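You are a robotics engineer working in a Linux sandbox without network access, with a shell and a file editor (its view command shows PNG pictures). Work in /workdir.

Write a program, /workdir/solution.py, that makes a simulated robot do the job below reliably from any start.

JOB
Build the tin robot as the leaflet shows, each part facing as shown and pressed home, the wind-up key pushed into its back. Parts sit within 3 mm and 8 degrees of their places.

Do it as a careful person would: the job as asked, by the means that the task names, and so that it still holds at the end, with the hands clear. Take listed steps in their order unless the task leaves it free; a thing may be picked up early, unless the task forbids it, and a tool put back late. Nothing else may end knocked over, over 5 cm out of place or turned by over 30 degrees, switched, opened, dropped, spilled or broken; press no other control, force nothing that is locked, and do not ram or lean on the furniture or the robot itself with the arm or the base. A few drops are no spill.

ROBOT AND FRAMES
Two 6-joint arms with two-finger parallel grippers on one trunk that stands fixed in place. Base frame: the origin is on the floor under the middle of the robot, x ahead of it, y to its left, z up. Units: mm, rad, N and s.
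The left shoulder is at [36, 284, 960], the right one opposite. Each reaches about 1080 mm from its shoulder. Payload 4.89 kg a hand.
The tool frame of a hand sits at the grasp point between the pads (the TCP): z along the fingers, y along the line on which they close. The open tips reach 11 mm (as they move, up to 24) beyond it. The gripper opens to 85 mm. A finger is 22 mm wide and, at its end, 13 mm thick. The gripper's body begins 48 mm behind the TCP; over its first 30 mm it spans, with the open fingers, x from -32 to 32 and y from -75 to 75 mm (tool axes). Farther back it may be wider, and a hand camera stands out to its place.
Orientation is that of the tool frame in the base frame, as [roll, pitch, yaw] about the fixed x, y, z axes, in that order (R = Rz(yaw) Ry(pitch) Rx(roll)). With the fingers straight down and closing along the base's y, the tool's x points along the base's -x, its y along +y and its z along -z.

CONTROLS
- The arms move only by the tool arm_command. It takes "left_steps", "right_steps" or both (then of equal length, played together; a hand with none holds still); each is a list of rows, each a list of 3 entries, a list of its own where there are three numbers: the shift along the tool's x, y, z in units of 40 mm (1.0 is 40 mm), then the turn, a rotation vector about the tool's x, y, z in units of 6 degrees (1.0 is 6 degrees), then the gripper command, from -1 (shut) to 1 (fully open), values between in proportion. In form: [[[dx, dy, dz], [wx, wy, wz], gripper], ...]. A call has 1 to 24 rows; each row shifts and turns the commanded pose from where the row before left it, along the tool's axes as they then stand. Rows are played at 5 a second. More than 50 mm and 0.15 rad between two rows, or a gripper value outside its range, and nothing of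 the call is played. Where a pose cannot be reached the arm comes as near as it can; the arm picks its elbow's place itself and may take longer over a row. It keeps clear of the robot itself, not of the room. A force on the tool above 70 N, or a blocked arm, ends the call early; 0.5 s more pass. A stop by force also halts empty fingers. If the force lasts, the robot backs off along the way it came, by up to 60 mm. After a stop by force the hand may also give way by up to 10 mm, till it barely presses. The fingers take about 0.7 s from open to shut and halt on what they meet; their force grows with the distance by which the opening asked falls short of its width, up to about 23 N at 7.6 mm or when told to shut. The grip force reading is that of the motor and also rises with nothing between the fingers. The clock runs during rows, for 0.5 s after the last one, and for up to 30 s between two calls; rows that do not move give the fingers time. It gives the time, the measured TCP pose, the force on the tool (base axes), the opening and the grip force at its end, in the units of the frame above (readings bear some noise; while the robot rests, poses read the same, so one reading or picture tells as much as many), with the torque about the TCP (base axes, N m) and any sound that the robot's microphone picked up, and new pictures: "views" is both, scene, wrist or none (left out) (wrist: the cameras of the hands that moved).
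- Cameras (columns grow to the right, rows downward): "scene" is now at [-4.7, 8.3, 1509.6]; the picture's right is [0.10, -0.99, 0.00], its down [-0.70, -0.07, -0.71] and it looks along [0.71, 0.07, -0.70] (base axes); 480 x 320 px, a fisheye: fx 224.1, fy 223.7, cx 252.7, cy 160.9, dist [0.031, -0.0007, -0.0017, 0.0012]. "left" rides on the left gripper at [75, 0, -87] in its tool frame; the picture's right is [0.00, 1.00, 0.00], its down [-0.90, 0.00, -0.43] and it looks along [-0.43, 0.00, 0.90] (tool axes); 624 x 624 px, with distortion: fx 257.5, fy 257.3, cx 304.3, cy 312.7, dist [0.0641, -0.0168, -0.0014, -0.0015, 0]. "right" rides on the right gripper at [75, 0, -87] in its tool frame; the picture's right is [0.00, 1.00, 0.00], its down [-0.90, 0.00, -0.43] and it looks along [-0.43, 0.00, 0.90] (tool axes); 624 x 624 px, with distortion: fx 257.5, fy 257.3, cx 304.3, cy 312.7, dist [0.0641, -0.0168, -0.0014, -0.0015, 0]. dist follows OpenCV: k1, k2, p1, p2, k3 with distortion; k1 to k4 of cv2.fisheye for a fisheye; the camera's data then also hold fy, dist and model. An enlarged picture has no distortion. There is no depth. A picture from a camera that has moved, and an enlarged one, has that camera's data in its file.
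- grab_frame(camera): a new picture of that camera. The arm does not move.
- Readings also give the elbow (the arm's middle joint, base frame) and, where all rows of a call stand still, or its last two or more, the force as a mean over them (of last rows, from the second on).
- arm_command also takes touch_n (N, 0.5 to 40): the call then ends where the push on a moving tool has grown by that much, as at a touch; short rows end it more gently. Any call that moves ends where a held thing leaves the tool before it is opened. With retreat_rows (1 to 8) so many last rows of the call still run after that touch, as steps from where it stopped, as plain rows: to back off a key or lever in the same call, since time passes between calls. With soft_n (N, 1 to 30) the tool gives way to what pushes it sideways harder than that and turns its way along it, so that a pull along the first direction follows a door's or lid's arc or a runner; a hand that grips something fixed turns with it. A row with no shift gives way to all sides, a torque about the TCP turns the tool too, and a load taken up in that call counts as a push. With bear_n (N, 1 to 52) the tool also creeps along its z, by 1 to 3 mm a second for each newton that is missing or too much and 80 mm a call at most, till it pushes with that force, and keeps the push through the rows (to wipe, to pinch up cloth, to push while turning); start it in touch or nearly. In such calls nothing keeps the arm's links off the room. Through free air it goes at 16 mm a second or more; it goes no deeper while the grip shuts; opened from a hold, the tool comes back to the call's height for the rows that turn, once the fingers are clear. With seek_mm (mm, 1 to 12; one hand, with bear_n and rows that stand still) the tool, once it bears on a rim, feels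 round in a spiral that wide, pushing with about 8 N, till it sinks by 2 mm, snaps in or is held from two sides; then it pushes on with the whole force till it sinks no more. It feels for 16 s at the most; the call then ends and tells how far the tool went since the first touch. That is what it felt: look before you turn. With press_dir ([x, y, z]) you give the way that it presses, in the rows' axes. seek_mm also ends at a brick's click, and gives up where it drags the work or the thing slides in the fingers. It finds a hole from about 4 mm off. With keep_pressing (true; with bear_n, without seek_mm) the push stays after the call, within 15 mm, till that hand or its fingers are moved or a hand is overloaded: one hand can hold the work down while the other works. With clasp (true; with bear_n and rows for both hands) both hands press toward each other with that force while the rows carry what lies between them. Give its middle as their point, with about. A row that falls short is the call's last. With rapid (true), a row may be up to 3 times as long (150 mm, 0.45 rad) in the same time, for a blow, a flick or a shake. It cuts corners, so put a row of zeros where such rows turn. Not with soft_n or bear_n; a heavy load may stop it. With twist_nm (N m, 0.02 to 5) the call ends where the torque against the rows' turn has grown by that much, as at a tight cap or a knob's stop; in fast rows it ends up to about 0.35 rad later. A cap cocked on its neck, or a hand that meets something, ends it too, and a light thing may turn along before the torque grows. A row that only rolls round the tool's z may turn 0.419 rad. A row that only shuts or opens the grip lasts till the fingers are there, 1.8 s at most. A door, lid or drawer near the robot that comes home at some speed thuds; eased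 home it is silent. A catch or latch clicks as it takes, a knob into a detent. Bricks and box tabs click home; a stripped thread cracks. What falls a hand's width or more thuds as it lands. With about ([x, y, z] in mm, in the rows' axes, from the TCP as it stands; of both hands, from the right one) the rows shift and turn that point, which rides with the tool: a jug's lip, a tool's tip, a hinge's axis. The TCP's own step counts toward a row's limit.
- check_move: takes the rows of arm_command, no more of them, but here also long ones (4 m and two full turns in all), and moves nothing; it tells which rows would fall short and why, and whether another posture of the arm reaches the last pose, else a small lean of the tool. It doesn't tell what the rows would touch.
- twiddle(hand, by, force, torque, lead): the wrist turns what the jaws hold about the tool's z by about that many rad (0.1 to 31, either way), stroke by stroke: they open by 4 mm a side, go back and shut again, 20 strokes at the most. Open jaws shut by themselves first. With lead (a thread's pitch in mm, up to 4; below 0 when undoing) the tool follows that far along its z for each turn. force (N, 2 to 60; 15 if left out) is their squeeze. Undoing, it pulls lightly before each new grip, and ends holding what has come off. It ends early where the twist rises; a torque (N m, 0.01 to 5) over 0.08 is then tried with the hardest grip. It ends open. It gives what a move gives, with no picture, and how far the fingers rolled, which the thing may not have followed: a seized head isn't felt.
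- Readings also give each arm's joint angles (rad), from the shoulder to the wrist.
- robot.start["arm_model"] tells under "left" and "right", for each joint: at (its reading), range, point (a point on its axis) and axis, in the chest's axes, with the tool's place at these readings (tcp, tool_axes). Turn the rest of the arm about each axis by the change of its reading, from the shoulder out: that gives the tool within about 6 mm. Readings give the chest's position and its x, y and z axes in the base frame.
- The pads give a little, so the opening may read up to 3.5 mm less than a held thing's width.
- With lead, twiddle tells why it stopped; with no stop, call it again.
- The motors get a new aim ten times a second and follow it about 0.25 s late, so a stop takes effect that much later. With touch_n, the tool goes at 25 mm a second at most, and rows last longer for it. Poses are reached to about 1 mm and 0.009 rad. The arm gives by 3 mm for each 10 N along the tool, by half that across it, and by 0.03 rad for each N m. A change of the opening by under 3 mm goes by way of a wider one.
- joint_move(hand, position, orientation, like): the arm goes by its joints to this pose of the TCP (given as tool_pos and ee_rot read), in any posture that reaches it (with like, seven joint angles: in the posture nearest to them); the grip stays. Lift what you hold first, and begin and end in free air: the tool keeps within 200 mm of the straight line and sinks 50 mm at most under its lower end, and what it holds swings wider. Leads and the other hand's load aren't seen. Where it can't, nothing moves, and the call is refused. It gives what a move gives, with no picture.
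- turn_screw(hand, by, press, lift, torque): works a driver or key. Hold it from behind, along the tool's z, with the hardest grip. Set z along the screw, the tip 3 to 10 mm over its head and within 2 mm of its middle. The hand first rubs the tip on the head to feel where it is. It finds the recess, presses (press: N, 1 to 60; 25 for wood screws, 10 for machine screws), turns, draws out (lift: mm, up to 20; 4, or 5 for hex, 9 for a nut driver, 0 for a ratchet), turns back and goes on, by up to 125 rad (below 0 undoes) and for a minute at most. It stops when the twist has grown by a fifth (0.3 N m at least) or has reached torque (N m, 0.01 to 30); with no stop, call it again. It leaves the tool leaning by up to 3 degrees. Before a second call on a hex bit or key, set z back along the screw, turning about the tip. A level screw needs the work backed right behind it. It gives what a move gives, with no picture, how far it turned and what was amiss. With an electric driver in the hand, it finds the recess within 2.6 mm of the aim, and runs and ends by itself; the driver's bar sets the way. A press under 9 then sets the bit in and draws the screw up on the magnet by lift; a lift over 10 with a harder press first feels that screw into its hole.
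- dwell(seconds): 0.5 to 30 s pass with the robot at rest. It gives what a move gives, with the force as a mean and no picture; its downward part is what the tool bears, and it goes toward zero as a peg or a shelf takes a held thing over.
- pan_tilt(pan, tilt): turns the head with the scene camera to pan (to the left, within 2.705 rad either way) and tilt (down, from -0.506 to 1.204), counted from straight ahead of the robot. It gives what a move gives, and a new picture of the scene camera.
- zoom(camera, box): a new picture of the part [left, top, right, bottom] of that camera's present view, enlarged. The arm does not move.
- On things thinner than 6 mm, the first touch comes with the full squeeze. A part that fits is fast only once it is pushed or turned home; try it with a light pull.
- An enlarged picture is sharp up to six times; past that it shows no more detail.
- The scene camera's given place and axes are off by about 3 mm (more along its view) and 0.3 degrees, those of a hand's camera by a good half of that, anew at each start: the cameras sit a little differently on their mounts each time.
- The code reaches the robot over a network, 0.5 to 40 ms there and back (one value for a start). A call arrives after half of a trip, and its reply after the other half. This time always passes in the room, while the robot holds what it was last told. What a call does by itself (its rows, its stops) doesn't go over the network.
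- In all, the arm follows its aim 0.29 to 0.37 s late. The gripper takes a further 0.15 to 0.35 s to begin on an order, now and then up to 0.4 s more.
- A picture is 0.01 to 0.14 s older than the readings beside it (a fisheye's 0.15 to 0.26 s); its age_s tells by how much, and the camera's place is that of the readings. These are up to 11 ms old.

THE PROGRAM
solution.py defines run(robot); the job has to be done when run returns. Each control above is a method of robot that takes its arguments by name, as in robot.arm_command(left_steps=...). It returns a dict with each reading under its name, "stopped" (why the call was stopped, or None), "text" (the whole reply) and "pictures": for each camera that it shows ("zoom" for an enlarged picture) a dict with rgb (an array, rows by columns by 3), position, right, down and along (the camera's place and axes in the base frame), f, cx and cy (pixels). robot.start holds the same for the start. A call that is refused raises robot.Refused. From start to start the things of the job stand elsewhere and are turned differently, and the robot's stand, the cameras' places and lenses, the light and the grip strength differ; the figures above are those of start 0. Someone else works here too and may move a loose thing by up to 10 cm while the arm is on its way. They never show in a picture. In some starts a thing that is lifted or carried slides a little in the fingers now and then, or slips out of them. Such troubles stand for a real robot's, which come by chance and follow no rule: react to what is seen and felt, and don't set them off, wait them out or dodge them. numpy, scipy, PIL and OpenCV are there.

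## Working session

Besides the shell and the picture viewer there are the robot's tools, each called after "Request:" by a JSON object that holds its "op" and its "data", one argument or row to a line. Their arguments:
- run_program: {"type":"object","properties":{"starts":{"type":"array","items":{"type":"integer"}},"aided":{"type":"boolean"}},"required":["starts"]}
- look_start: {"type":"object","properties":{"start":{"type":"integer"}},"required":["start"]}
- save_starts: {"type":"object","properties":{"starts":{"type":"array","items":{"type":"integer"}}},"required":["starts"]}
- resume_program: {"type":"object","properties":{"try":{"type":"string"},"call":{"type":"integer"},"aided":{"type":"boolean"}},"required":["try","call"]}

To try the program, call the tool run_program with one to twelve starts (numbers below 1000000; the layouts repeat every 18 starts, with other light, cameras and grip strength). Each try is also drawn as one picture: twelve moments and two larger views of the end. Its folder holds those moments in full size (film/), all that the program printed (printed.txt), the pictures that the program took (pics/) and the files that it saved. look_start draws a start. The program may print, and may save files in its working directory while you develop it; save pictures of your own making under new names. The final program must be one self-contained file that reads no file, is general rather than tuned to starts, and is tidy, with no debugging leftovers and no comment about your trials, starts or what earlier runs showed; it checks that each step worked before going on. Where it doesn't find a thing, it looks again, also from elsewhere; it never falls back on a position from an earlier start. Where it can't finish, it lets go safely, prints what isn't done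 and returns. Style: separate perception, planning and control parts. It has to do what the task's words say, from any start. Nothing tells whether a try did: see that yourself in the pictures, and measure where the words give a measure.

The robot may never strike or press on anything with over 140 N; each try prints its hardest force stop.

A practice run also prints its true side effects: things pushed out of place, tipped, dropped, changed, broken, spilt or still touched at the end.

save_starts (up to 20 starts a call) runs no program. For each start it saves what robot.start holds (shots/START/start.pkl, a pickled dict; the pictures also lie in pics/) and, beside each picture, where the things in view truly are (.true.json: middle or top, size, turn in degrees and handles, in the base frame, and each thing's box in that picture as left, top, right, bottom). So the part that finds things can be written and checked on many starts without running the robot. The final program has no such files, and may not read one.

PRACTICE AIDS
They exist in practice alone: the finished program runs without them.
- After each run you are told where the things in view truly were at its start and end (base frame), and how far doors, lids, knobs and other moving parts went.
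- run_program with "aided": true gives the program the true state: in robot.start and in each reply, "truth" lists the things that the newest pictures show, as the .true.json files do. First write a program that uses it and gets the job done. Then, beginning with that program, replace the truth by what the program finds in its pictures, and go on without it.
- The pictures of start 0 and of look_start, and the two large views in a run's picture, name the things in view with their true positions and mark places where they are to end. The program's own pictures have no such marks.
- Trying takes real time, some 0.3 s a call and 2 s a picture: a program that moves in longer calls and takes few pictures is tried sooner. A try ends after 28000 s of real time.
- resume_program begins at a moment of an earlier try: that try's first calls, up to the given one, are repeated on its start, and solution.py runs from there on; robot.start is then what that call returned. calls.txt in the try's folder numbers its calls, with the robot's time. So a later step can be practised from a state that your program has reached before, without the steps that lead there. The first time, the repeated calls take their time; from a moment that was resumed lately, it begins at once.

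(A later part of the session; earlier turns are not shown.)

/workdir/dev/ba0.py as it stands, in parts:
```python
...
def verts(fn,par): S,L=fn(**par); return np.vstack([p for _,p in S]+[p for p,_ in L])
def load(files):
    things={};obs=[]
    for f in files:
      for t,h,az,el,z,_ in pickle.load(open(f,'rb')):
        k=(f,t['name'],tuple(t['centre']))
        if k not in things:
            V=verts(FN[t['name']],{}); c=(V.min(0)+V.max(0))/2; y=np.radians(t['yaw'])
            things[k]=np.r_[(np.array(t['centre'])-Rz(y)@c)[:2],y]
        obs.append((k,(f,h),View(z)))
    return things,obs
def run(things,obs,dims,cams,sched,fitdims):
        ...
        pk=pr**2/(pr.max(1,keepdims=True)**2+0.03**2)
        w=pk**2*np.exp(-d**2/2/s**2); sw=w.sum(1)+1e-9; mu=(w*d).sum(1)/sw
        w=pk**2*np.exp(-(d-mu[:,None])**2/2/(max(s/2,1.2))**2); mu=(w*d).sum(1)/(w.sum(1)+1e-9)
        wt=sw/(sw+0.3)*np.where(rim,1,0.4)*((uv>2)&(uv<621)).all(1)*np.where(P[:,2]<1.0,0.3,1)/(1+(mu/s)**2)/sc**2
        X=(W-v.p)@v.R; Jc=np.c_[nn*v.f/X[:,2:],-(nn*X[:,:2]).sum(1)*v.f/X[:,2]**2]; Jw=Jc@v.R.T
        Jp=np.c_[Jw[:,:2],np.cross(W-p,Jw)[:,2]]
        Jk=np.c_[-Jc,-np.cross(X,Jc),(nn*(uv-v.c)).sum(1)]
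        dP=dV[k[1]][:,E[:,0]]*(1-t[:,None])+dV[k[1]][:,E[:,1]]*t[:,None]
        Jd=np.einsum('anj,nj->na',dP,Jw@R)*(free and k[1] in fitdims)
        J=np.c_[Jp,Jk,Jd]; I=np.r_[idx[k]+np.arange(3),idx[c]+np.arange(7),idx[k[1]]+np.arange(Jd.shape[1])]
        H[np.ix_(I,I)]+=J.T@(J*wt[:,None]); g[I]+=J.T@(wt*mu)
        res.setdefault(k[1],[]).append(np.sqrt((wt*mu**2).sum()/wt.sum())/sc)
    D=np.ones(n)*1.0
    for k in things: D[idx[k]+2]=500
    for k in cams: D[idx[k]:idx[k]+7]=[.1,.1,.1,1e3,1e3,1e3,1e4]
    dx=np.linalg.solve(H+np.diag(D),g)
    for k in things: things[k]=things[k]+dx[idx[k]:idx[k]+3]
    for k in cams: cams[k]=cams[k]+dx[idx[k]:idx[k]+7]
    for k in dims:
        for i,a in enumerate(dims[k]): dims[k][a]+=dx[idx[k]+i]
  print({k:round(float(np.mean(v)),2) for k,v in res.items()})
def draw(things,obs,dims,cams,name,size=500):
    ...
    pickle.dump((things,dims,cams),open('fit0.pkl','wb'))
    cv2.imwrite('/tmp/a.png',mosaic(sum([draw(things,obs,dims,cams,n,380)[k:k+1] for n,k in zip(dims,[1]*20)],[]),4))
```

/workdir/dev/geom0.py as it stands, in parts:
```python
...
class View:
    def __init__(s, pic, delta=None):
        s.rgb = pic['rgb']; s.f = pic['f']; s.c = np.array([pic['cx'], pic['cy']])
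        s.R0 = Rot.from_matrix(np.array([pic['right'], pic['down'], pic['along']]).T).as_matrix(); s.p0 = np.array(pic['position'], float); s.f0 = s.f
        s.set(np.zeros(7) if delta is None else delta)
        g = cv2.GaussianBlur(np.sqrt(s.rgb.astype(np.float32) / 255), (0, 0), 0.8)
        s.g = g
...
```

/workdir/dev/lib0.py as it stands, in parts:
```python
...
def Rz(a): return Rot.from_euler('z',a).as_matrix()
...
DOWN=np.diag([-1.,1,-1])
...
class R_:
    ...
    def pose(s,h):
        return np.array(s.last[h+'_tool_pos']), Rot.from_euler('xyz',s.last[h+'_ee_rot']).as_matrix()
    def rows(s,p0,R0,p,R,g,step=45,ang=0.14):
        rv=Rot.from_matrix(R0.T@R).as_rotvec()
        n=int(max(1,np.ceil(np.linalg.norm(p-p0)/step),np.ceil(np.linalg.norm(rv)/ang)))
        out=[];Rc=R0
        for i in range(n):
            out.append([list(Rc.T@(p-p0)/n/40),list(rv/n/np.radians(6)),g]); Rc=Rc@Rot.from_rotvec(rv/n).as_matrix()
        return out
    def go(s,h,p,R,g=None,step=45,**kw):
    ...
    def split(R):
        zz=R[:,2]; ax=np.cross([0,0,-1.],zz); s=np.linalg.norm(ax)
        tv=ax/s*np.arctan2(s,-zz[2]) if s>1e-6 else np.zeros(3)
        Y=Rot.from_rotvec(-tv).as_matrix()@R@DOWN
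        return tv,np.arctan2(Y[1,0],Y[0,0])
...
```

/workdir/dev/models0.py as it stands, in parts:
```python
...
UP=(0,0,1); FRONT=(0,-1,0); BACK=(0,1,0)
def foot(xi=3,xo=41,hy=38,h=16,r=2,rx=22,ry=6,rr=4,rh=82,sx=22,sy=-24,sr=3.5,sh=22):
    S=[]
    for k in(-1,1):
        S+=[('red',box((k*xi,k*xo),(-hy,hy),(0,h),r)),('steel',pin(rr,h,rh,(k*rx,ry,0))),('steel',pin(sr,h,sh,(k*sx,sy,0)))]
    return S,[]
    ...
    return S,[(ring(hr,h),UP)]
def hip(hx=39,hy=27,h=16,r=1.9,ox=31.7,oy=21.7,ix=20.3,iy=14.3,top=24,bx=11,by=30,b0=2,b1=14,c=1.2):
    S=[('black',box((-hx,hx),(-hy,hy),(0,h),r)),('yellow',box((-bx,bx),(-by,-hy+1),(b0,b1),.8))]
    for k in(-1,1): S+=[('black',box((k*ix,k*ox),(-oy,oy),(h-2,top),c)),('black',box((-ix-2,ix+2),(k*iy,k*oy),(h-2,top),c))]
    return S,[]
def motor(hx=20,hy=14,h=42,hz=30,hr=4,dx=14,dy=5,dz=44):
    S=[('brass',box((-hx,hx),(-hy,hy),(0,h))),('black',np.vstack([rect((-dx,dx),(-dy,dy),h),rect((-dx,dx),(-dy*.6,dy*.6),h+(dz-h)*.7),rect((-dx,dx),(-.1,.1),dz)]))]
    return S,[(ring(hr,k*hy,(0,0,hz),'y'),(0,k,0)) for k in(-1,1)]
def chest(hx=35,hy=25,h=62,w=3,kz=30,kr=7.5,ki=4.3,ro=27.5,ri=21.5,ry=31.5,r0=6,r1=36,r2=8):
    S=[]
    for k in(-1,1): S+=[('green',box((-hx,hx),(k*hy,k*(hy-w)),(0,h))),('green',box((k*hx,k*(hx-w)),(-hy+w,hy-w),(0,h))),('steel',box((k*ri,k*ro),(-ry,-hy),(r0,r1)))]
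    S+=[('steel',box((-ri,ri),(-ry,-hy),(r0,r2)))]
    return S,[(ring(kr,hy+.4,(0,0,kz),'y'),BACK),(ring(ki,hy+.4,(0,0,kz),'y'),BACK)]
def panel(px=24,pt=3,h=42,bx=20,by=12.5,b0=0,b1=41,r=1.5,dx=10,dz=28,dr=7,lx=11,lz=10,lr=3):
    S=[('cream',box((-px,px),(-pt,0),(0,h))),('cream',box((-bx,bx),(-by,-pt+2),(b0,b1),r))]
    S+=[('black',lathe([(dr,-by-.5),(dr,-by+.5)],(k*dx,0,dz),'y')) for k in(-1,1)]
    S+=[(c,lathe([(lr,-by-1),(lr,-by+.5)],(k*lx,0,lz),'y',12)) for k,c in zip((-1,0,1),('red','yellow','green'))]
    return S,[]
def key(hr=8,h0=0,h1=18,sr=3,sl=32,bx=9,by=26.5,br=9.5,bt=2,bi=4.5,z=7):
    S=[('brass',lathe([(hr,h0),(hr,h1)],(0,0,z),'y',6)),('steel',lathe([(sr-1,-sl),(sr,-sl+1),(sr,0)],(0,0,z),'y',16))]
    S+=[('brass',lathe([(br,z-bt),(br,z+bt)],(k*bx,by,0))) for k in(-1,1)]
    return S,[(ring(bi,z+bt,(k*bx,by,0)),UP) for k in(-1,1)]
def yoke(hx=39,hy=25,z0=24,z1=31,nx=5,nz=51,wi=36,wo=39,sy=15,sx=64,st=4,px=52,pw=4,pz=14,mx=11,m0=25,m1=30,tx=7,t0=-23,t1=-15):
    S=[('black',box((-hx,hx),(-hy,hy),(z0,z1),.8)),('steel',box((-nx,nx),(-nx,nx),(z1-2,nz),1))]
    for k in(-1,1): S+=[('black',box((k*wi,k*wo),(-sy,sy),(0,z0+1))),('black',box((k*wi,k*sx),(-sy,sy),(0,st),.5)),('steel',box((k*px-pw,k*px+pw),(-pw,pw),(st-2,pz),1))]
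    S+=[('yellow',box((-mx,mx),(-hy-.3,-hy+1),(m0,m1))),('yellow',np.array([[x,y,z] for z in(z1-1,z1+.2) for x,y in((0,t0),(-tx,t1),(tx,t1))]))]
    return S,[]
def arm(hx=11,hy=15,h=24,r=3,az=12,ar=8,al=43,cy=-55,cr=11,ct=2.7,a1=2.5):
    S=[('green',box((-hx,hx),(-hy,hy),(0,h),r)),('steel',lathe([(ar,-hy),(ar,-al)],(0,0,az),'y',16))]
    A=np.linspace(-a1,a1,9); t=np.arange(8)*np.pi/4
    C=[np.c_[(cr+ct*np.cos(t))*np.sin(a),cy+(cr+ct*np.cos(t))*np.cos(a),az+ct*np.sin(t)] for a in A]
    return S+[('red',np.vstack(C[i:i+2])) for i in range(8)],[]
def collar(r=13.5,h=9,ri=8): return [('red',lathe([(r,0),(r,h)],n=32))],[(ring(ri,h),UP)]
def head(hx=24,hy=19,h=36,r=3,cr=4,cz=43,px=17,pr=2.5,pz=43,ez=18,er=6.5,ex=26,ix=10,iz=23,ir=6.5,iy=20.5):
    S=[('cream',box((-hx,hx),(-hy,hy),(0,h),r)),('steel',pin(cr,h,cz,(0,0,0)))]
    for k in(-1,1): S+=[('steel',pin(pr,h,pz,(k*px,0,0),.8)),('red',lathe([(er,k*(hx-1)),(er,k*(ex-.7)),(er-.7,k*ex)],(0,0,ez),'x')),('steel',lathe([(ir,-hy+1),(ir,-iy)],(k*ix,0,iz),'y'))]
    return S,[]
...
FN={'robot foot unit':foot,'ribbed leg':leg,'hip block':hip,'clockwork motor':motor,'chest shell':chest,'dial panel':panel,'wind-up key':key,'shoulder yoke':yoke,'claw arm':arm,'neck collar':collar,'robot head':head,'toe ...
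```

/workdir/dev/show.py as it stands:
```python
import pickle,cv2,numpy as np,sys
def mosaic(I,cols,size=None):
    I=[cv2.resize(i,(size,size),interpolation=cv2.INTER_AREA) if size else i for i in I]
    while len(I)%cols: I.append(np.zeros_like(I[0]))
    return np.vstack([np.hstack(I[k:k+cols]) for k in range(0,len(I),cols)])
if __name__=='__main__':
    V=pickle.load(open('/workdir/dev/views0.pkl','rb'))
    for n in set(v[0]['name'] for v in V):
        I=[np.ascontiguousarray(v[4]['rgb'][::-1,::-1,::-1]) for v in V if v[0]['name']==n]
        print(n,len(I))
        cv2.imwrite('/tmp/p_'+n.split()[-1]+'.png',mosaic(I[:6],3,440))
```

View /tmp/a.png

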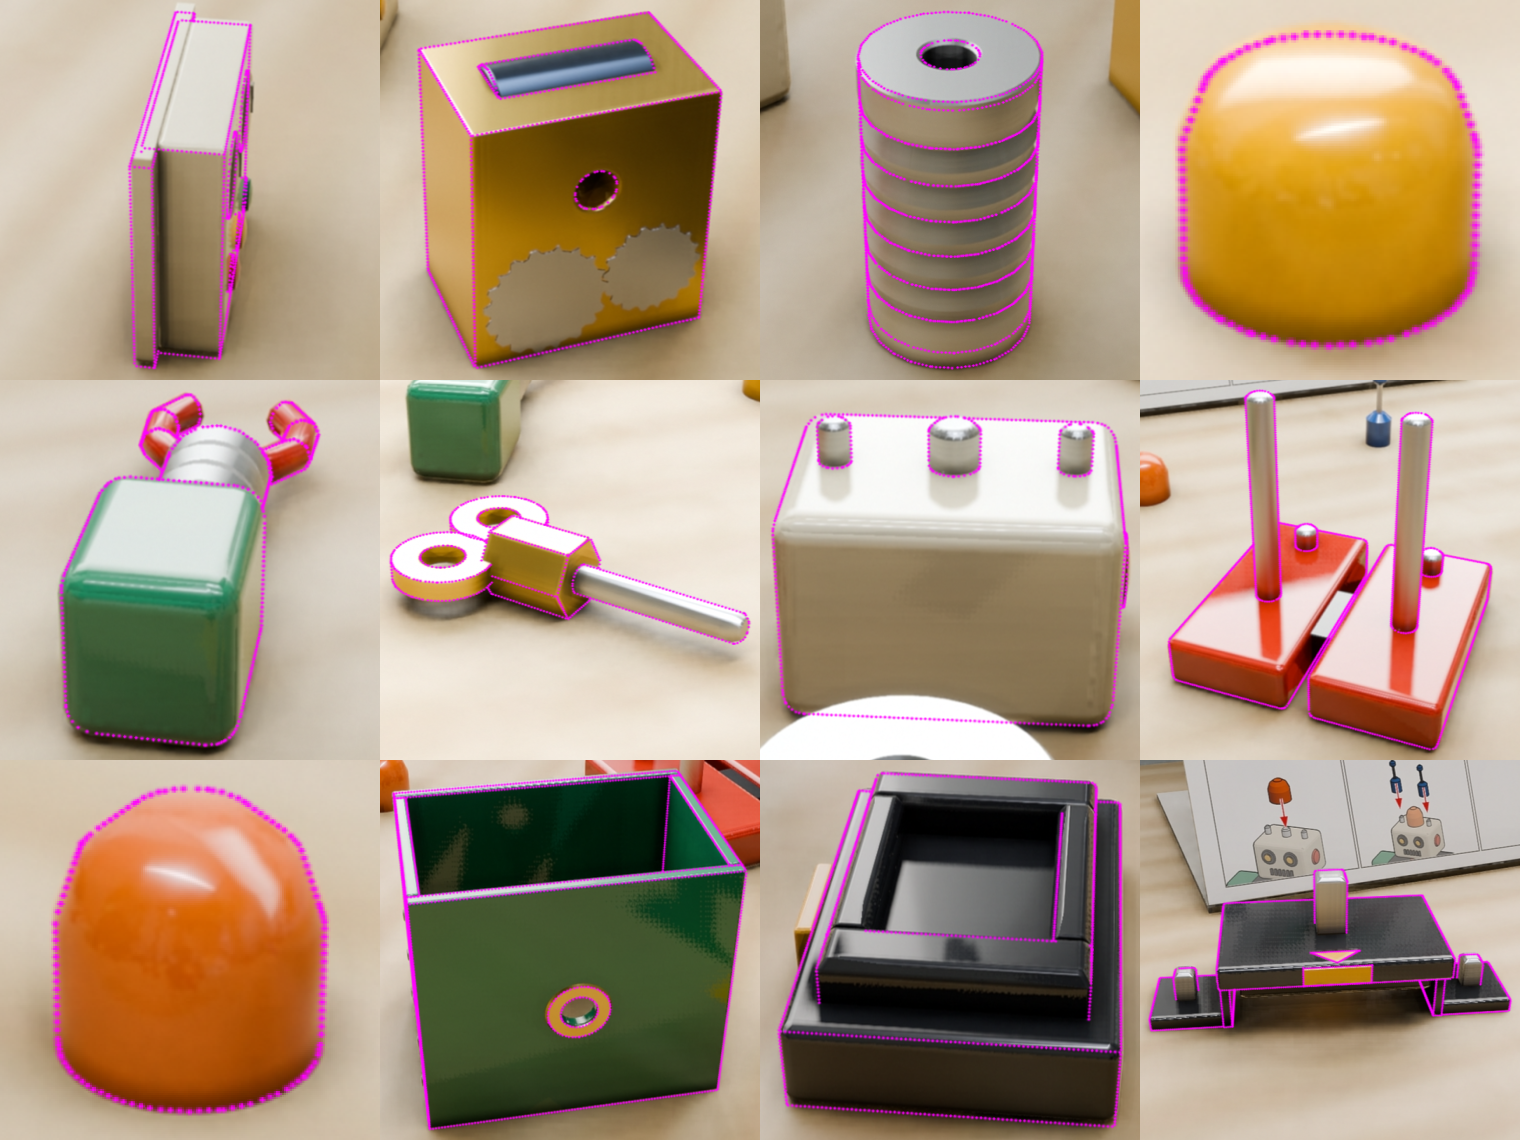

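```bash
cd /workdir/dev; python3 - <<'E'
import re
s=open('geom0.py').read()
s=s.replace("np.sqrt(s.rgb.astype(np.float32) / 255)","s.rgb.astype(np.float32) / 255")
open('geom0.py','w').write(s)
s=open('models0.py').read()
s=s.replace("def motor(hx=20,hy=14,h=42,hz=30,hr=4,dx=14,dy=5,dz=44)","def motor(hx=20,hy=14,h=44,hz=30,hr=3.6,dx=13,dy=5.2,dz=46.2)")
s=s.replace("def head(hx=24,hy=19,h=36,r=3,cr=4,cz=43,px=17,pr=2.5,pz=43,ez=18,er=6.5,ex=26,ix=10,iz=23,ir=6.5,iy=20.5)","def head(hx=26,hy=20,h=36,r=3.5,cr=4,cz=43,px=18.6,pr=2.5,pz=43,ez=18,er=6.7,ex=27.5,ix=11,iz=22.5,ir=6.8,iy=20.8)")
s=s.replace("def arm(hx=11,hy=15,h=24,r=3,az=12,ar=8,al=43,cy=-55,cr=11,ct=2.7,a1=2.5)","def arm(hx=11,hy=14,h=24,r=3.5,az=8,ar=8,al=43,cy=-54.6,cr=11.1,ct=2.7,a1=2.44)")
s=s.replace("def panel(px=24,pt=3,h=42,bx=20,by=12.5,b0=0,b1=41,r=1.5,dx=10,dz=28,dr=7,lx=11,lz=10,lr=3)","def panel(px=24,pt=3,h=42,bx=20,by=14,b0=0,b1=42,r=1.5,dx=9.5,dz=30,dr=7,lx=11,lz=11,lr=3.2)")
s=s.replace("r0=6,r1=36,r2=8","r0=9,r1=34,r2=11").replace("ry=31.5","ry=31")
s=s.replace("z0=24,z1=31,nx=5,nz=51,wi=36,wo=39,sy=15,sx=64,st=4,px=52,pw=4,pz=14,mx=11,m0=25,m1=30,tx=7,t0=-23,t1=-15","z0=23,z1=30,nx=5,nz=51,wi=36,wo=39,sy=14,sx=64,st=5,px=52,pw=4,pz=15,mx=11,m0=23.5,m1=29.5,tx=8,t0=-23.8,t1=-16.7")
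s=s.replace("sy=-24,sr=3.5,sh=22","sy=-25,sr=4,sh=23").replace("def collar(r=13.5,h=9,ri=8)","def collar(r=14,h=9,ri=8.4)")
s=s.replace("sl=32,bx=9,by=26.5,br=9.5","sl=34,bx=9.5,by=25,br=10")
s=s.replace("bx=11,by=30,b0=2,b1=14","bx=12,by=30,b0=2,b1=15").replace("ix=20.3,iy=14.3","ix=20.5,iy=14.5")
open('models0.py','w').write(s)
s=open('ba0.py').read()
s=s.replace("1e3,1e3,1e3,1e4]","1e3,1e3,1e3,FW]").replace("def Rz","FW=1e12\ndef Rz",1)
s=s.replace("*(free and k[1] in fitdims)","*(free and k[1] in fitdims)*np.array([a not in FIX.get(k[1],'').split() for a in dims[k[1]]])")
s=s.replace("def Rz","FIX={'hip block':'hx hy r c top','dial panel':'px h b0 r','ribbed leg':'h ri z0 pitch w','chest shell':'h hx hy','robot foot unit':'rh','clockwork motor':'h'}\ndef Rz",1)
s=s[:s.index("    cv2.imwrite('/tmp/a.png'")]+"    cv2.imwrite('/tmp/a.png',mosaic([draw(things,obs,dims,cams,n,500)[k] for n,k in [('hip block',0),('hip block',3),('dial panel',2),('dial panel',3),('chest shell',3),('chest shell',4)]],3))\n"
s=s.replace("V=verts(FN[t['name']],{}); c=(V.min(0)+V.max(0))/2;","V=verts(FN[t['name']],{}); c=(V.min(0)+V.max(0))/2; c[1]-=dict(dial=-.5,chest=.7).get(t['name'].split()[0],0);")
open('ba0.py','w').write(s)
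E
time python3 ba0.py | grep -v "^('[a-u]"
```

```text
{'dial panel': 0.15, 'clockwork motor': 0.13, 'ribbed leg': 0.2, 'toe lamp': 0.14, 'claw arm': 0.15, 'wind-up key': 0.14, 'robot head': 0.11, 'robot foot unit': 0.14, 'head beacon': 0.1, 'chest shell': 0.15, 'hip block': 0.17, 'neck collar': 0.07, 'shoulder yoke': 0.14}
('views0.pkl', 'right') [ 0.14 -0.33  4.17] [-0.07  0.33 -0.54] -9.831125329745483e-09
('views0.pkl', 'left') [ 0.34  0.17 -2.33] [-0.06 -0.09  0.04] -1.918881483850374e-08
dial panel px=24.00 pt=3.24 h=42.00 bx=20.19 by=13.60 b0=0.00 b1=42.32 r=1.50 dx=9.53 dz=30.04 dr=7.00 lx=11.03 lz=10.94 lr=3.15
clockwork motor hx=19.87 hy=13.80 h=44.00 hz=30.27 hr=3.55 dx=12.70 dy=5.18 dz=46.28
ribbed leg ro=15.04 ri=13.00 h=54.00 hr=5.02 z0=4.00 pitch=7.70 w=1.00 rt=13.50
toe lamp r=8.93 z1=8.55 r2=7.65 z2=12.04 r3=3.72 h=13.47
claw arm hx=10.83 hy=13.87 h=23.99 r=3.87 az=8.16 ar=7.76 al=43.24 cy=-55.14 cr=11.05 ct=2.81 a1=2.40
wind-up key hr=7.98 h0=-0.09 h1=17.60 sr=1.37 sl=35.25 bx=9.49 by=24.80 br=9.90 bt=2.10 bi=4.50 z=6.88
robot head hx=25.88 hy=19.77 h=36.01 r=3.72 cr=3.98 cz=42.84 px=18.57 pr=2.58 pz=42.83 ez=18.08 er=6.67 ex=27.37 ix=11.05 iz=22.50 ir=6.92 iy=19.72
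robot foot unit xi=3.28 xo=40.50 hy=37.42 h=15.86 r=2.00 rx=22.07 ry=6.29 rr=3.95 rh=82.00 sx=22.04 sy=-24.95 sr=3.83 sh=22.86
head beacon r=9.88 z1=10.36 r2=8.26 z2=15.30 r3=4.66 h=18.65
chest shell hx=35.00 hy=25.00 h=62.00 w=2.66 kz=29.89 kr=7.12 ki=4.23 ro=27.25 ri=20.55 ry=31.59 r0=11.94 r1=35.30 r2=11.94
hip block hx=39.00 hy=27.00 h=15.55 r=1.90 ox=31.75 oy=21.39 ix=21.24 iy=15.63 top=24.00 bx=11.19 by=30.14 b0=1.93 b1=14.52 c=1.20
neck collar r=14.13 h=9.09 ri=8.45
shoulder yoke hx=38.55 hy=24.94 z0=22.29 z1=30.05 nx=5.23 nz=50.57 wi=35.97 wo=38.98 sy=13.81 sx=64.26 st=4.91 px=52.41 pw=3.77 pz=14.97 mx=11.10 m0=22.91 m1=29.61 tx=8.19 t0=-23.98 t1=-16.69
('wind-up key', (869.0, -268.0, 747.0)) [ 869.08 -267.65] -54.3
real	0m28.683s
user	0m37.991s
sys	0m0.863s
```

View /tmp/a.png

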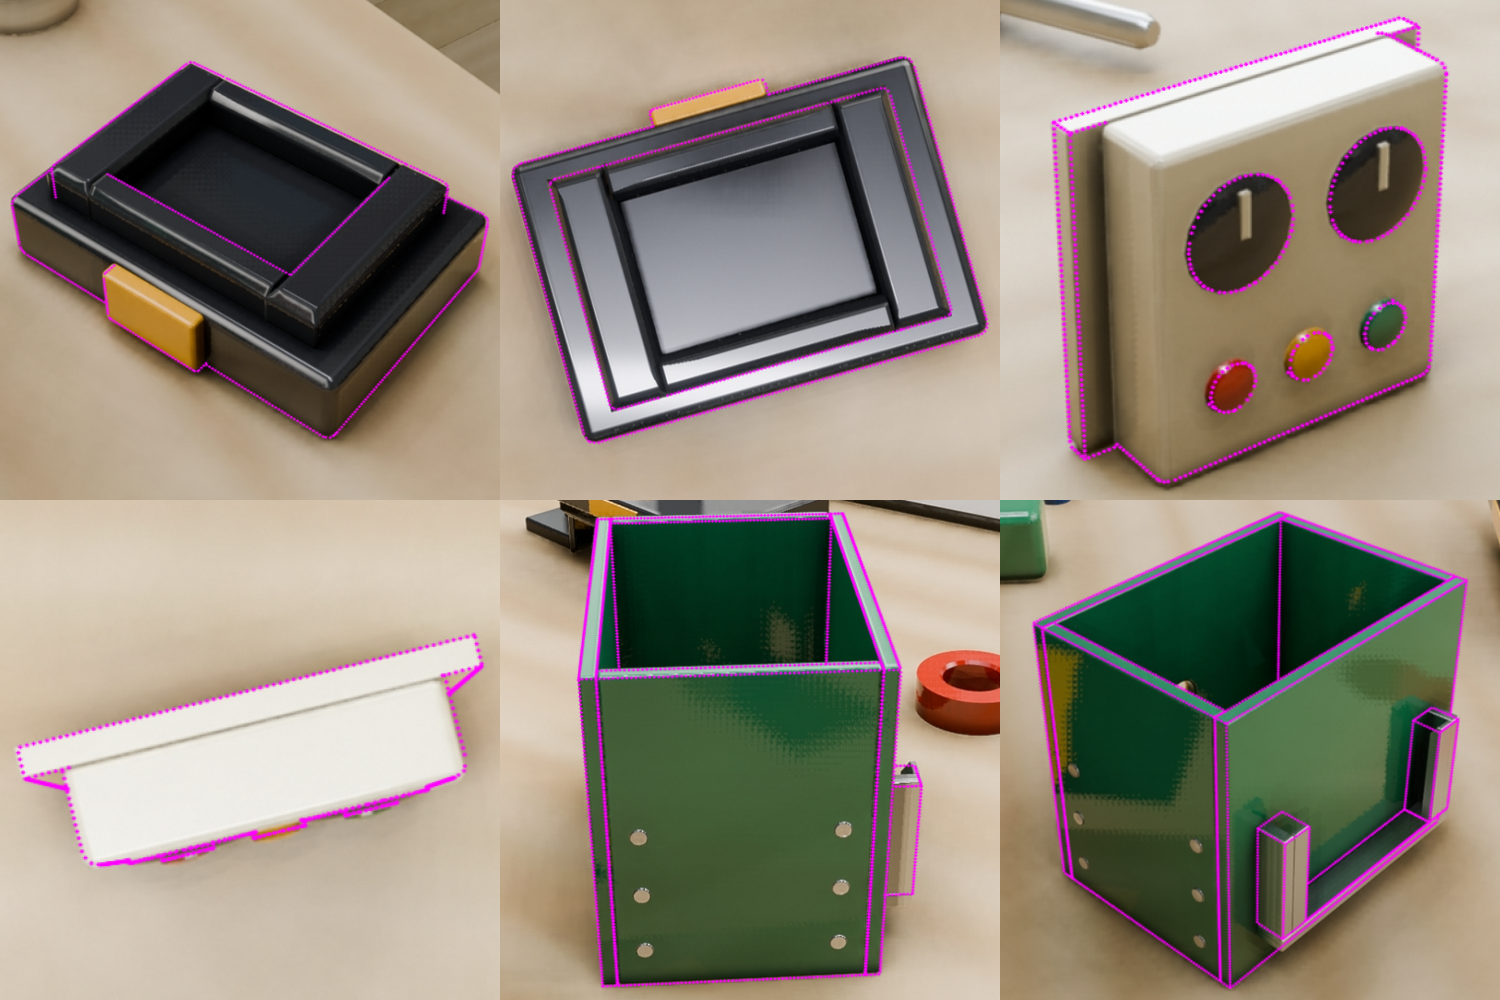

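```bash
cd /workdir; cat > solution.py <<'E'
import sys; sys.path.insert(0,'/workdir/dev')
from lib0 import *
def run(robot):
    b=R_(robot); h='left'
    Z=[[0,0,0],[0,0,0],1]
    def show(tag,p):
        q,Q=b.pose(h); print(f'{tag:14s}',q-p,np.degrees(Rot.from_matrix(Q@DOWN.T).as_rotvec()),b.last['time'],np.array(b.last[h+'_joint angles'])[[0,1,3,4,5,6]]*1000)
    def cmd(rows,**kw): b.last=robot.arm_command(left_steps=rows,**kw)
    def to(p,step=45,extra=0,**kw): cmd(b.rows(*b.pose(h),np.array(p,float),DOWN,1,step)+[Z]*extra,**kw)
    p=np.array([700,100,950.]); to(p); show('far',p)
    for i in range(3): cmd([Z]); show('zero',p)
    cmd([Z]*10); show('zero10',p)
    for i in range(4): to(p); show('again',p)
    for i in range(4):
        p=p+[0,40*(-1)**i,0]; to(p,extra=8); show('y40+8z',p)
    for i in range(4):
        p=p+[0,40*(-1)**i,0]; to(p,step=4); show('y40 slow',p)
    for i in range(6):
        cmd([[[0,.5/40,0],[0,0,0],1]]); show('y+.5',p)
    to(p); show('back',p)
    for i in range(4):
        p=p+[0,0,30*(-1)**(i+1)]; to(p,step=3); show('z30 slow',p)
    for i in range(4):
        p=p+[0,0,30*(-1)**(i+1)]; to(p,step=10,touch_n=5); show('z30 touch',p)
    for i in range(3):
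        to(p,extra=20); show('again+20z',p)
E
```

```text
(no output)
```

Request:
{"op": "run_program", "data": {
  "starts": [0]
}}

```text
start 0: the program ran to its end; ended at 71 s after 35 calls; force stops 0; side effects: none; picture: runs/007_start0/film.png
truly, at the start (base frame, mm): robot foot unit middle [818.0, -50.0, 781.0], turned 47.0 degrees; ribbed leg middle [708.0, 6.0, 767.0], turned 41.0 degrees; ribbed leg middle [702.0, -110.0, 767.0], turned 178.0 degrees; clockwork motor middle [674.0, -205.0, 762.0], turned 41.0 degrees; dial panel middle [748.0, -269.0, 761.0], turned -76.0 degrees; wind-up key middle [869.0, -268.0, 747.0], turned -54.0 degrees; neck collar middle [916.0, 71.0, 744.0], turned -17.0 degrees; toe lamp middle [686.0, 268.0, 747.0], turned 19.0 degrees; toe lamp middle [952.0, -361.0, 747.0], turned 169.0 degrees; hip block middle [718.0, 115.0, 752.0], turned 106.0 degrees; chest shell middle [832.0, 89.0, 771.0], turned 32.0 degrees; shoulder yoke middle [955.0, 179.0, 765.0], turned -108.0 degrees; claw arm middle [763.0, 250.0, 752.0], turned -99.0 degrees; claw arm middle [963.0, -284.0, 752.0], turned 58.0 degrees; robot head middle [791.0, -153.0, 761.0], turned 63.0 degrees; head beacon middle [939.0, -11.0, 749.0], turned -36.0 degrees
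truly, at the end (base frame, mm): robot foot unit middle [818.0, -50.0, 781.0], turned 47.0 degrees; ribbed leg middle [708.0, 6.0, 767.0], turned 41.0 degrees; ribbed leg middle [702.0, -110.0, 767.0], turned 178.0 degrees; clockwork motor middle [674.0, -205.0, 762.0], turned 41.0 degrees; dial panel middle [748.0, -269.0, 761.0], turned -76.0 degrees; wind-up key middle [869.0, -268.0, 747.0], turned -54.0 degrees; neck collar middle [916.0, 71.0, 744.0], turned -17.0 degrees; toe lamp middle [686.0, 268.0, 747.0], turned 19.0 degrees; toe lamp middle [952.0, -361.0, 747.0], turned 169.0 degrees; hip block middle [718.0, 115.0, 752.0], turned 106.0 degrees; chest shell middle [832.0, 89.0, 771.0], turned 32.0 degrees; shoulder yoke middle [955.0, 179.0, 765.0], turned -108.0 degrees; claw arm middle [763.0, 250.0, 752.0], turned -99.0 degrees; claw arm middle [963.0, -284.0, 752.0], turned 58.0 degrees; robot head middle [791.0, -153.0, 761.0], turned 63.0 degrees; head beacon middle [939.0, -11.0, 749.0], turned -36.0 degrees
.02 -0.   -0.03] 10.5 [ 276.  576. 1319. 1895. 1571.  276.]
y40+8z         [-1.   2.5  0.3] [ 0.02 -0.   -0.03] 13.0 [ 216.  531. 1389. 1920. 1571.  216.]
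y40+8z         [ 2.7 -0.8 -1.8] [ 0.02 -0.   -0.03] 15.5 [ 276.  583. 1312. 1894. 1571.  276.]
y40+8z         [-1.5 -2.1  1.1] [ 0.02 -0.   -0.03] 17.9 [ 223.  534. 1382. 1916. 1571.  223.]
y40+8z         [ 0.6 -0.5 -0.2] [ 0.02 -0.   -0.03] 20.4 [ 276.  578. 1316. 1894. 1571.  276.]
y40 slow       [-1.8  0.3  1.7] [ 0.02 -0.   -0.03] 23.3 [ 220.  531. 1386. 1916. 1571.  220.]
y40 slow       [ 0.9  0.7 -1.5] [ 0.02 -0.   -0.03] 26.2 [ 274.  578. 1319. 1897. 1571.  274.]
y40 slow       [-1.1 -1.4 -1.5] [ 0.02 -0.   -0.03] 28.9 [ 222.  536. 1386. 1922. 1571.  222.]
y40 slow       [1.  0.6 1.2] [ 0.02 -0.   -0.03] 31.5 [ 274.  576. 1314. 1890. 1571.  274.]
y+.5           [1.1 0.6 1.3] [ 0.02 -0.   -0.03] 32.4 [ 274.  576. 1314. 1890. 1571.  274.]
y+.5           [1.1 0.6 1.3] [ 0.02 -0.   -0.03] 33.3 [ 274.  576. 1314. 1890. 1571.  274.]
y+.5           [1.9 1.8 1.4] [ 0.02 -0.   -0.03] 34.1 [ 272.  576. 1312. 1890. 1571.  272.]
y+.5           [1.2 1.5 1.6] [ 0.02 -0.   -0.03] 35.0 [ 272.  574. 1316. 1890. 1571.  272.]
y+.5           [0.8 2.7 1.4] [ 0.02 -0.   -0.03] 35.9 [ 271.  572. 1318. 1892. 1571.  272.]
y+.5           [-0.1  3.3  2.3] [ 0.02 -0.   -0.03] 36.8 [ 271.  569. 1323. 1892. 1571.  271.]
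back           [ 0.2 -0.6  0.6] [ 0.02 -0.   -0.03] 37.6 [ 276.  576. 1316. 1892. 1571.  276.]
z30 slow       [ 1.3  1.  -0.5] [ 0.02 -0.   -0.03] 40.5 [ 272.  602. 1356. 1960. 1571.  272.]
z30 slow       [-0.8 -0.6 -0.2] [ 0.02 -0.   -0.03] 43.4 [ 276.  574. 1321. 1895. 1571.  276.]
z30 slow       [ 0.3  0.7 -0.3] [ 0.02 -0.   -0.03] 46.0 [ 274.  600. 1360. 1960. 1571.  274.]
z30 slow       [ 0.2 -1.2  0.8] [ 0.02 -0.   -0.03] 48.9 [ 278.  576. 1314. 1890. 1571.  278.]
z30 touch      [ 0.8  0.3 -1.4] [0.02 0.   0.49] 50.9 [ 274.  602. 1360. 1962. 1571.  283.]
z30 touch      [-0.3  0.4  0.2] [0.03 0.   0.02] 52.8 [ 276.  574. 1321. 1894. 1571.  276.]
z30 touch      [0.6 0.1 0. ] [0.03 0.   0.02] 54.7 [ 276.  600. 1358. 1958. 1571.  276.]
z30 touch      [-0.9  0.1  1. ] [-0.38 -0.11 -0.02] 56.5 [ 274.  571. 1325. 1899. 1564.  274.]
again+20z      [-0.2  1.1 -0.1] [ 0.03 -0.   -0.03] 61.4 [ 274.  574. 1323. 1895. 1571.  274.]
again+20z      [-0.3 -0.1 -0.1] [ 0.03 -0.   -0.03] 66.3 [ 276.  574. 1319. 1895. 1571.  276.]
again+20z      [-0.3 -0.1 -0.1] [ 0.03 -0.   -0.03] 71.2 [ 276.  574. 1319. 1895. 1571.  276.]
```

```bash
cd /workdir; head -18 $(ls -d runs/* | tail -1)/printed.txt
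```

```text
far            [-0.4 -3.  -1.2] [ 0.09  0.11 -0.03] 1.7 [ 279.  579. 1314. 1892. 1573.  279.]
zero           [-0.3 -3.  -1.5] [ 0.02 -0.   -0.03] 2.6 [ 279.  578. 1318. 1895. 1571.  279.]
zero           [-0.3 -2.9 -1.4] [ 0.02 -0.   -0.03] 3.5 [ 279.  578. 1318. 1895. 1571.  279.]
zero           [-0.3 -2.9 -1.4] [ 0.02 -0.   -0.03] 4.4 [ 279.  578. 1318. 1895. 1571.  279.]
zero10         [-0.3 -2.9 -1.4] [ 0.02 -0.   -0.03] 7.0 [ 279.  578. 1318. 1895. 1571.  279.]
again          [ 0.2  1.2 -0.2] [ 0.02 -0.   -0.03] 7.9 [ 274.  574. 1321. 1895. 1571.  274.]
again          [0.1 1.4 0.9] [ 0.02 -0.   -0.03] 8.8 [ 274.  574. 1319. 1894. 1571.  274.]
again          [0.2 0.2 0.7] [ 0.02 -0.   -0.03] 9.7 [ 276.  574. 1318. 1892. 1571.  276.]
again          [ 0.3  0.2 -0.2] [ 0.02 -0.   -0.03] 10.5 [ 276.  576. 1319. 1895. 1571.  276.]
y40+8z         [-1.   2.5  0.3] [ 0.02 -0.   -0.03] 13.0 [ 216.  531. 1389. 1920. 1571.  216.]
y40+8z         [ 2.7 -0.8 -1.8] [ 0.02 -0.   -0.03] 15.5 [ 276.  583. 1312. 1894. 1571.  276.]
y40+8z         [-1.5 -2.1  1.1] [ 0.02 -0.   -0.03] 17.9 [ 223.  534. 1382. 1916. 1571.  223.]
y40+8z         [ 0.6 -0.5 -0.2] [ 0.02 -0.   -0.03] 20.4 [ 276.  578. 1316. 1894. 1571.  276.]
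y40 slow       [-1.8  0.3  1.7] [ 0.02 -0.   -0.03] 23.3 [ 220.  531. 1386. 1916. 1571.  220.]
y40 slow       [ 0.9  0.7 -1.5] [ 0.02 -0.   -0.03] 26.2 [ 274.  578. 1319. 1897. 1571.  274.]
y40 slow       [-1.1 -1.4 -1.5] [ 0.02 -0.   -0.03] 28.9 [ 222.  536. 1386. 1922. 1571.  222.]
y40 slow       [1.  0.6 1.2] [ 0.02 -0.   -0.03] 31.5 [ 274.  576. 1314. 1890. 1571.  274.]
y+.5           [1.1 0.6 1.3] [ 0.02 -0.   -0.03] 32.4 [ 274.  576. 1314. 1890. 1571.  274.]
```

```bash
cd /workdir; cat > solution.py <<'E'
import sys; sys.path.insert(0,'/workdir/dev')
from lib0 import *
def run(robot):
    b=R_(robot); h='left'
    b.go(h,[700,100,950.],DOWN)
    L=[]
    def series(tag,d,n,rows=1,**kw):
        E=[];A=[]
        for i in range(n):
            p=b.pose(h)[0]; s=np.array(d)*(-1)**(i//2)
            b.last=robot.arm_command(left_steps=[[list(DOWN@s/40/rows),[0,0,0],1]]*rows,**kw)
            q,Q=b.pose(h); E.append(q-p-s); A.append(np.degrees(Rot.from_matrix(Q@DOWN.T).as_rotvec()))
        E=np.array(E); L.append((tag,E,A))
        print(tag,'rms',np.sqrt((E**2).mean(0)),'rot max',np.abs(A).max(0),'t',b.last['time']); print('   x',E[:,0]); print('   y',E[:,1]); print('   z',E[:,2])
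    series('z0.3',[0,0,.3],12)
    series('z0.8',[0,0,.8],12)
    series('z2',[0,0,2],12)
    series('z5',[0,0,5],12)
    series('z5 10rows',[0,0,5],12,10)
    series('z20',[0,0,20],12)
    series('z5 touch',[0,0,5],12,touch_n=5)
    series('z5 soft',[0,0,5],12,soft_n=3)
    for i in range(3):
        p=b.pose(h)[0]; b.last=robot.arm_command(left_steps=[[[0,0,0],[0,0,0],1]]*3,bear_n=5); print('bear',b.pose(h)[0]-p,b.last['time'],b.last['stopped'])
    print(b.last['text'][:200])
E
```

```text
(no output)
```

Request:
{"op": "run_program", "data": {
  "starts": [0]
}}

```text
start 0: the program ran to its end; ended at 113 s after 100 calls; force stops 0; side effects: none; picture: runs/008_start0/film.png
truly, at the start (base frame, mm): robot foot unit middle [818.0, -50.0, 781.0], turned 47.0 degrees; ribbed leg middle [708.0, 6.0, 767.0], turned 41.0 degrees; ribbed leg middle [702.0, -110.0, 767.0], turned 178.0 degrees; clockwork motor middle [674.0, -205.0, 762.0], turned 41.0 degrees; dial panel middle [748.0, -269.0, 761.0], turned -76.0 degrees; wind-up key middle [869.0, -268.0, 747.0], turned -54.0 degrees; neck collar middle [916.0, 71.0, 744.0], turned -17.0 degrees; toe lamp middle [686.0, 268.0, 747.0], turned 19.0 degrees; toe lamp middle [952.0, -361.0, 747.0], turned 169.0 degrees; hip block middle [718.0, 115.0, 752.0], turned 106.0 degrees; chest shell middle [832.0, 89.0, 771.0], turned 32.0 degrees; shoulder yoke middle [955.0, 179.0, 765.0], turned -108.0 degrees; claw arm middle [763.0, 250.0, 752.0], turned -99.0 degrees; claw arm middle [963.0, -284.0, 752.0], turned 58.0 degrees; robot head middle [791.0, -153.0, 761.0], turned 63.0 degrees; head beacon middle [939.0, -11.0, 749.0], turned -36.0 degrees
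truly, at the end (base frame, mm): robot foot unit middle [818.0, -50.0, 781.0], turned 47.0 degrees; ribbed leg middle [708.0, 6.0, 767.0], turned 41.0 degrees; ribbed leg middle [702.0, -110.0, 767.0], turned 178.0 degrees; clockwork motor middle [674.0, -205.0, 762.0], turned 41.0 degrees; dial panel middle [748.0, -269.0, 761.0], turned -76.0 degrees; wind-up key middle [869.0, -268.0, 747.0], turned -54.0 degrees; neck collar middle [916.0, 71.0, 744.0], turned -17.0 degrees; toe lamp middle [686.0, 268.0, 747.0], turned 19.0 degrees; toe lamp middle [952.0, -361.0, 747.0], turned 169.0 degrees; hip block middle [718.0, 115.0, 752.0], turned 106.0 degrees; chest shell middle [832.0, 89.0, 771.0], turned 32.0 degrees; shoulder yoke middle [955.0, 179.0, 765.0], turned -108.0 degrees; claw arm middle [763.0, 250.0, 752.0], turned -99.0 degrees; claw arm middle [963.0, -284.0, 752.0], turned 58.0 degrees; robot head middle [791.0, -153.0, 761.0], turned 63.0 degrees; head beacon middle [939.0, -11.0, 749.0], turned -36.0 degrees
go left [700. 100. 950.] err [ 0.  -3.3 -1.4] [ 0.02  0.11 -0.03] None 1.9
z0.3 rms [0.67 0.63 0.5 ] rot max [0.02 0.   0.03] t 12.4
   x [ 0.  -1.3  0.   0.7  0.2  1.1 -0.8 -0.1  0.   1.   0.1 -0.6]
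   y [ 0.2  0.8  0.   1.2  0.9  0.   1.  -0.2  0.   0.2  0.  -0.9]
   z [-0.   0.9  0.3  0.4 -0.5  0.7  0.4 -0.9 -0.3 -0.1  0.3  0.2]
z0.8 rms [0.42 0.47 0.48] rot max [0.02 0.   0.03] t 23.8
   x [-0.1  1.1  0.  -0.1  0.   0.1 -0.1 -0.9 -0.2 -0.1  0.   0. ]
   y [ 0.1  0.2  0.8 -0.1  0.  -1.  -0.2  0.   0.9 -0.2  0.  -0.2]
   z [-0.   0.5 -0.   0.8 -0.8  0.  -0.3 -0.2  0.2  0.5  0.9 -0.1]
z2 rms [0.58 0.42 0.48] rot max [0.02 0.   0.03] t 35.1
   x [ 0.  -0.2  0.4 -0.1 -0.2  0.1  0.7  0.4 -1.5  0.9 -0.1  0.2]
   y [-0.3  0.   0.   0.1 -0.1  0.1  0.1  0.9  0.1  0.2 -0.4 -1. ]
   z [-1.1 -1.   0.3  0.4  0.1  0.1 -0.2  0.1 -0.2  0.2  0.3 -0.2]
z5 rms [0.5  0.77 0.74] rot max [0.02 0.   0.03] t 45.6
   x [ 0.1  1.  -1.   0.3 -0.3 -0.3 -0.8  0.1 -0.2  0.1  0.1 -0.1]
   y [-0.8  0.5 -0.4  0.5  0.9 -0.1 -0.8  1.6 -0.5  0.1 -1.2  0.2]
   z [-0.3  1.1 -1.3  1.3 -1.1  0.2  0.4  0.  -0.3  0.6  0.1  0.1]
z5 10rows rms [0.4  0.74 0.75] rot max [0.02 0.   0.03] t 77.7
   x [ 1.1 -0.2  0.   0.  -0.1  0.2 -0.4  0.4 -0.5  0.2  0.1 -0.2]
   y [-0.6  1.1 -0.2  0.  -0.9  0.6  0.1 -0.2  0.9 -0.1 -1.2  1.2]
   z [-1.   1.2 -1.3 -0.4  0.5  0.5  0.3 -0.5  0.4 -0.5 -0.8  0.8]
z20 rms [0.9  1.02 1.11] rot max [0.02 0.   0.03] t 88.2
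   x [-1.7  0.2 -0.8 -0.9  1.   0.5 -0.4 -1.   1.5  0.1 -0.5 -0.7]
   y [ 1.6 -1.2 -1.4  0.1 -0.7  0.5  0.9  1.  -0.8  0.1 -1.4  1.2]
   z [-0.1 -1.3  1.   0.2 -1.6 -0.3  1.1  0.7  1.9 -0.9  1.6 -0.8]
z5 touch rms [0.67 0.56 0.52] rot max [0.02 0.   0.03] t 98.7
   x [ 1.1 -0.1  0.   0.1  0.9  0.   1.  -0.4  0.2  0.5  0.8 -1.1]
   y [-0.8 -0.3  1.3 -0.9  0.5  0.1 -0.2  0.   0.3  0.   0.2 -0.2]
   z [-0.6  0.2 -0.9 -0.4  0.4  0.   0.  -0.1  1.  -0.4  0.1 -0.7]
z5 soft rms [0.23 0.14 0.28] rot max [0.02 0.   0.03] t 109.1
   x [ 0.1 -0.1  0.2  0.  -0.2  0.3 -0.3  0.2 -0.1  0.4 -0.3 -0.2]
   y [-0.1 -0.2  0.   0.2  0.1  0.   0.   0.   0.   0.   0.2 -0.3]
   z [ 0.2  0.4 -0.4 -0.2  0.   0.1 -0.1  0.1 -0.2  0.3 -0.4  0.5]
bear [ 0.4  0.  -6.5] 110.4 None
bear [ 0.   0.3 -6.1] 111.7 None
bear [-0.3 -0.2 -6.4] 113.0 None
time: 113.0
left_tool_pos: [700.6, 100.5, 931.7]
left_ee_rot: [-3.142, 0.0, 3.141]
left_ft_force: [0.7, -0.1, 0.4]
left_mean force: [0.11, -0.02, -0.06]
left_torque: [-0.02, -0.02, 0.0]
left_grip_widt
```

```bash
cd /workdir; head -18 $(ls -d runs/* | tail -1)/printed.txt
```

```text
go left [700. 100. 950.] err [ 0.  -3.3 -1.4] [ 0.02  0.11 -0.03] None 1.9
z0.3 rms [0.67 0.63 0.5 ] rot max [0.02 0.   0.03] t 12.4
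   x [ 0.  -1.3  0.   0.7  0.2  1.1 -0.8 -0.1  0.   1.   0.1 -0.6]
   y [ 0.2  0.8  0.   1.2  0.9  0.   1.  -0.2  0.   0.2  0.  -0.9]
   z [-0.   0.9  0.3  0.4 -0.5  0.7  0.4 -0.9 -0.3 -0.1  0.3  0.2]
z0.8 rms [0.42 0.47 0.48] rot max [0.02 0.   0.03] t 23.8
   x [-0.1  1.1  0.  -0.1  0.   0.1 -0.1 -0.9 -0.2 -0.1  0.   0. ]
   y [ 0.1  0.2  0.8 -0.1  0.  -1.  -0.2  0.   0.9 -0.2  0.  -0.2]
   z [-0.   0.5 -0.   0.8 -0.8  0.  -0.3 -0.2  0.2  0.5  0.9 -0.1]
z2 rms [0.58 0.42 0.48] rot max [0.02 0.   0.03] t 35.1
   x [ 0.  -0.2  0.4 -0.1 -0.2  0.1  0.7  0.4 -1.5  0.9 -0.1  0.2]
   y [-0.3  0.   0.   0.1 -0.1  0.1  0.1  0.9  0.1  0.2 -0.4 -1. ]
   z [-1.1 -1.   0.3  0.4  0.1  0.1 -0.2  0.1 -0.2  0.2  0.3 -0.2]
z5 rms [0.5  0.77 0.74] rot max [0.02 0.   0.03] t 45.6
   x [ 0.1  1.  -1.   0.3 -0.3 -0.3 -0.8  0.1 -0.2  0.1  0.1 -0.1]
   y [-0.8  0.5 -0.4  0.5  0.9 -0.1 -0.8  1.6 -0.5  0.1 -1.2  0.2]
   z [-0.3  1.1 -1.3  1.3 -1.1  0.2  0.4  0.  -0.3  0.6  0.1  0.1]
z5 10rows rms [0.4  0.74 0.75] rot max [0.02 0.   0.03] t 77.7
```

```bash
cd /workdir; cat > solution.py <<'E'
import sys; sys.path.insert(0,'/workdir/dev')
from lib0 import *
def run(robot):
    b=R_(robot); h='left'
    def to(tag,p,R=DOWN,step=45,g=1,**kw):
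        t=b.last['time']
        b.last=robot.arm_command(left_steps=b.rows(*b.pose(h),np.array(p,float),R,g,step),**kw)
        q,Q=b.pose(h)
        if tag: print(f'{tag:10s}',q-p,np.degrees(Rot.from_matrix(Q@R.T).as_rotvec()),round(b.last['time']-t,1),b.last['stopped'],b.last[h+'_ft_force'],b.last[h+'_grip_width'])
    rng=np.random.default_rng(0)
    for i in range(3):
        p=np.array([700,200,950.])+rng.uniform(-80,80,3); R=Rz(rng.uniform(-1,1))@DOWN
        to('plain',p,R); to(' soft',p,R,soft_n=30); to(' soft',p,R,soft_n=30)
        to(' s-40',p-[0,0,40],R,step=10,soft_n=30); to(' s+t-20',p-[0,0,60],R,step=4,soft_n=30,touch_n=4)
    for i in range(2):
        p=np.array([700,200,950.])+rng.uniform(-80,80,3); R=Rz(rng.uniform(-1,1))@DOWN
        to('softfar',p,R,soft_n=30)
    P=np.array([720,430,790.])
    to('',P+[0,0,100]);
    for w in(85,70,55,40,25,10,0):
        g=w/42.5-1
        to('',P-[0,0,15],g=g); b.last=robot.dwell(seconds=1)
        to('',P-[0,0,50],g=g,step=2,touch_n=3); z=b.pose(h)[0][2]; f=b.last[h+'_ft_force']
        b.last=robot.arm_command(left_steps=[[[0,0,0],[0,0,0],g]]*6,bear_n=3)
        print(w,b.last[h+'_grip_width'],'touch',z,f,'bear',b.pose(h)[0][2],b.last[h+'_mean force'])
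        if w in(85,0):
          for F in(10,30):
            b.last=robot.arm_command(left_steps=[[[0,0,0],[0,0,0],g]]*8,bear_n=F)
            print('     bear',F,b.pose(h)[0],b.last[h+'_mean force'])
        to('',P-[0,0,15],g=g)
    Z=[]
    to('',P+[0,0,40],g=-1)
    for w in(0,20,50,85):
        to('',P+[0,0,40],g=w/42.5-1); b.last=robot.dwell(seconds=1)
        Z.append((b.last[h+'_grip_width'],b.pose(h),robot.zoom(camera=h,box=[140,250,470,580])['pictures']['zoom']))
    pickle.dump(Z,open('fing.pkl','wb'))
E
```

```text
(no output)
```

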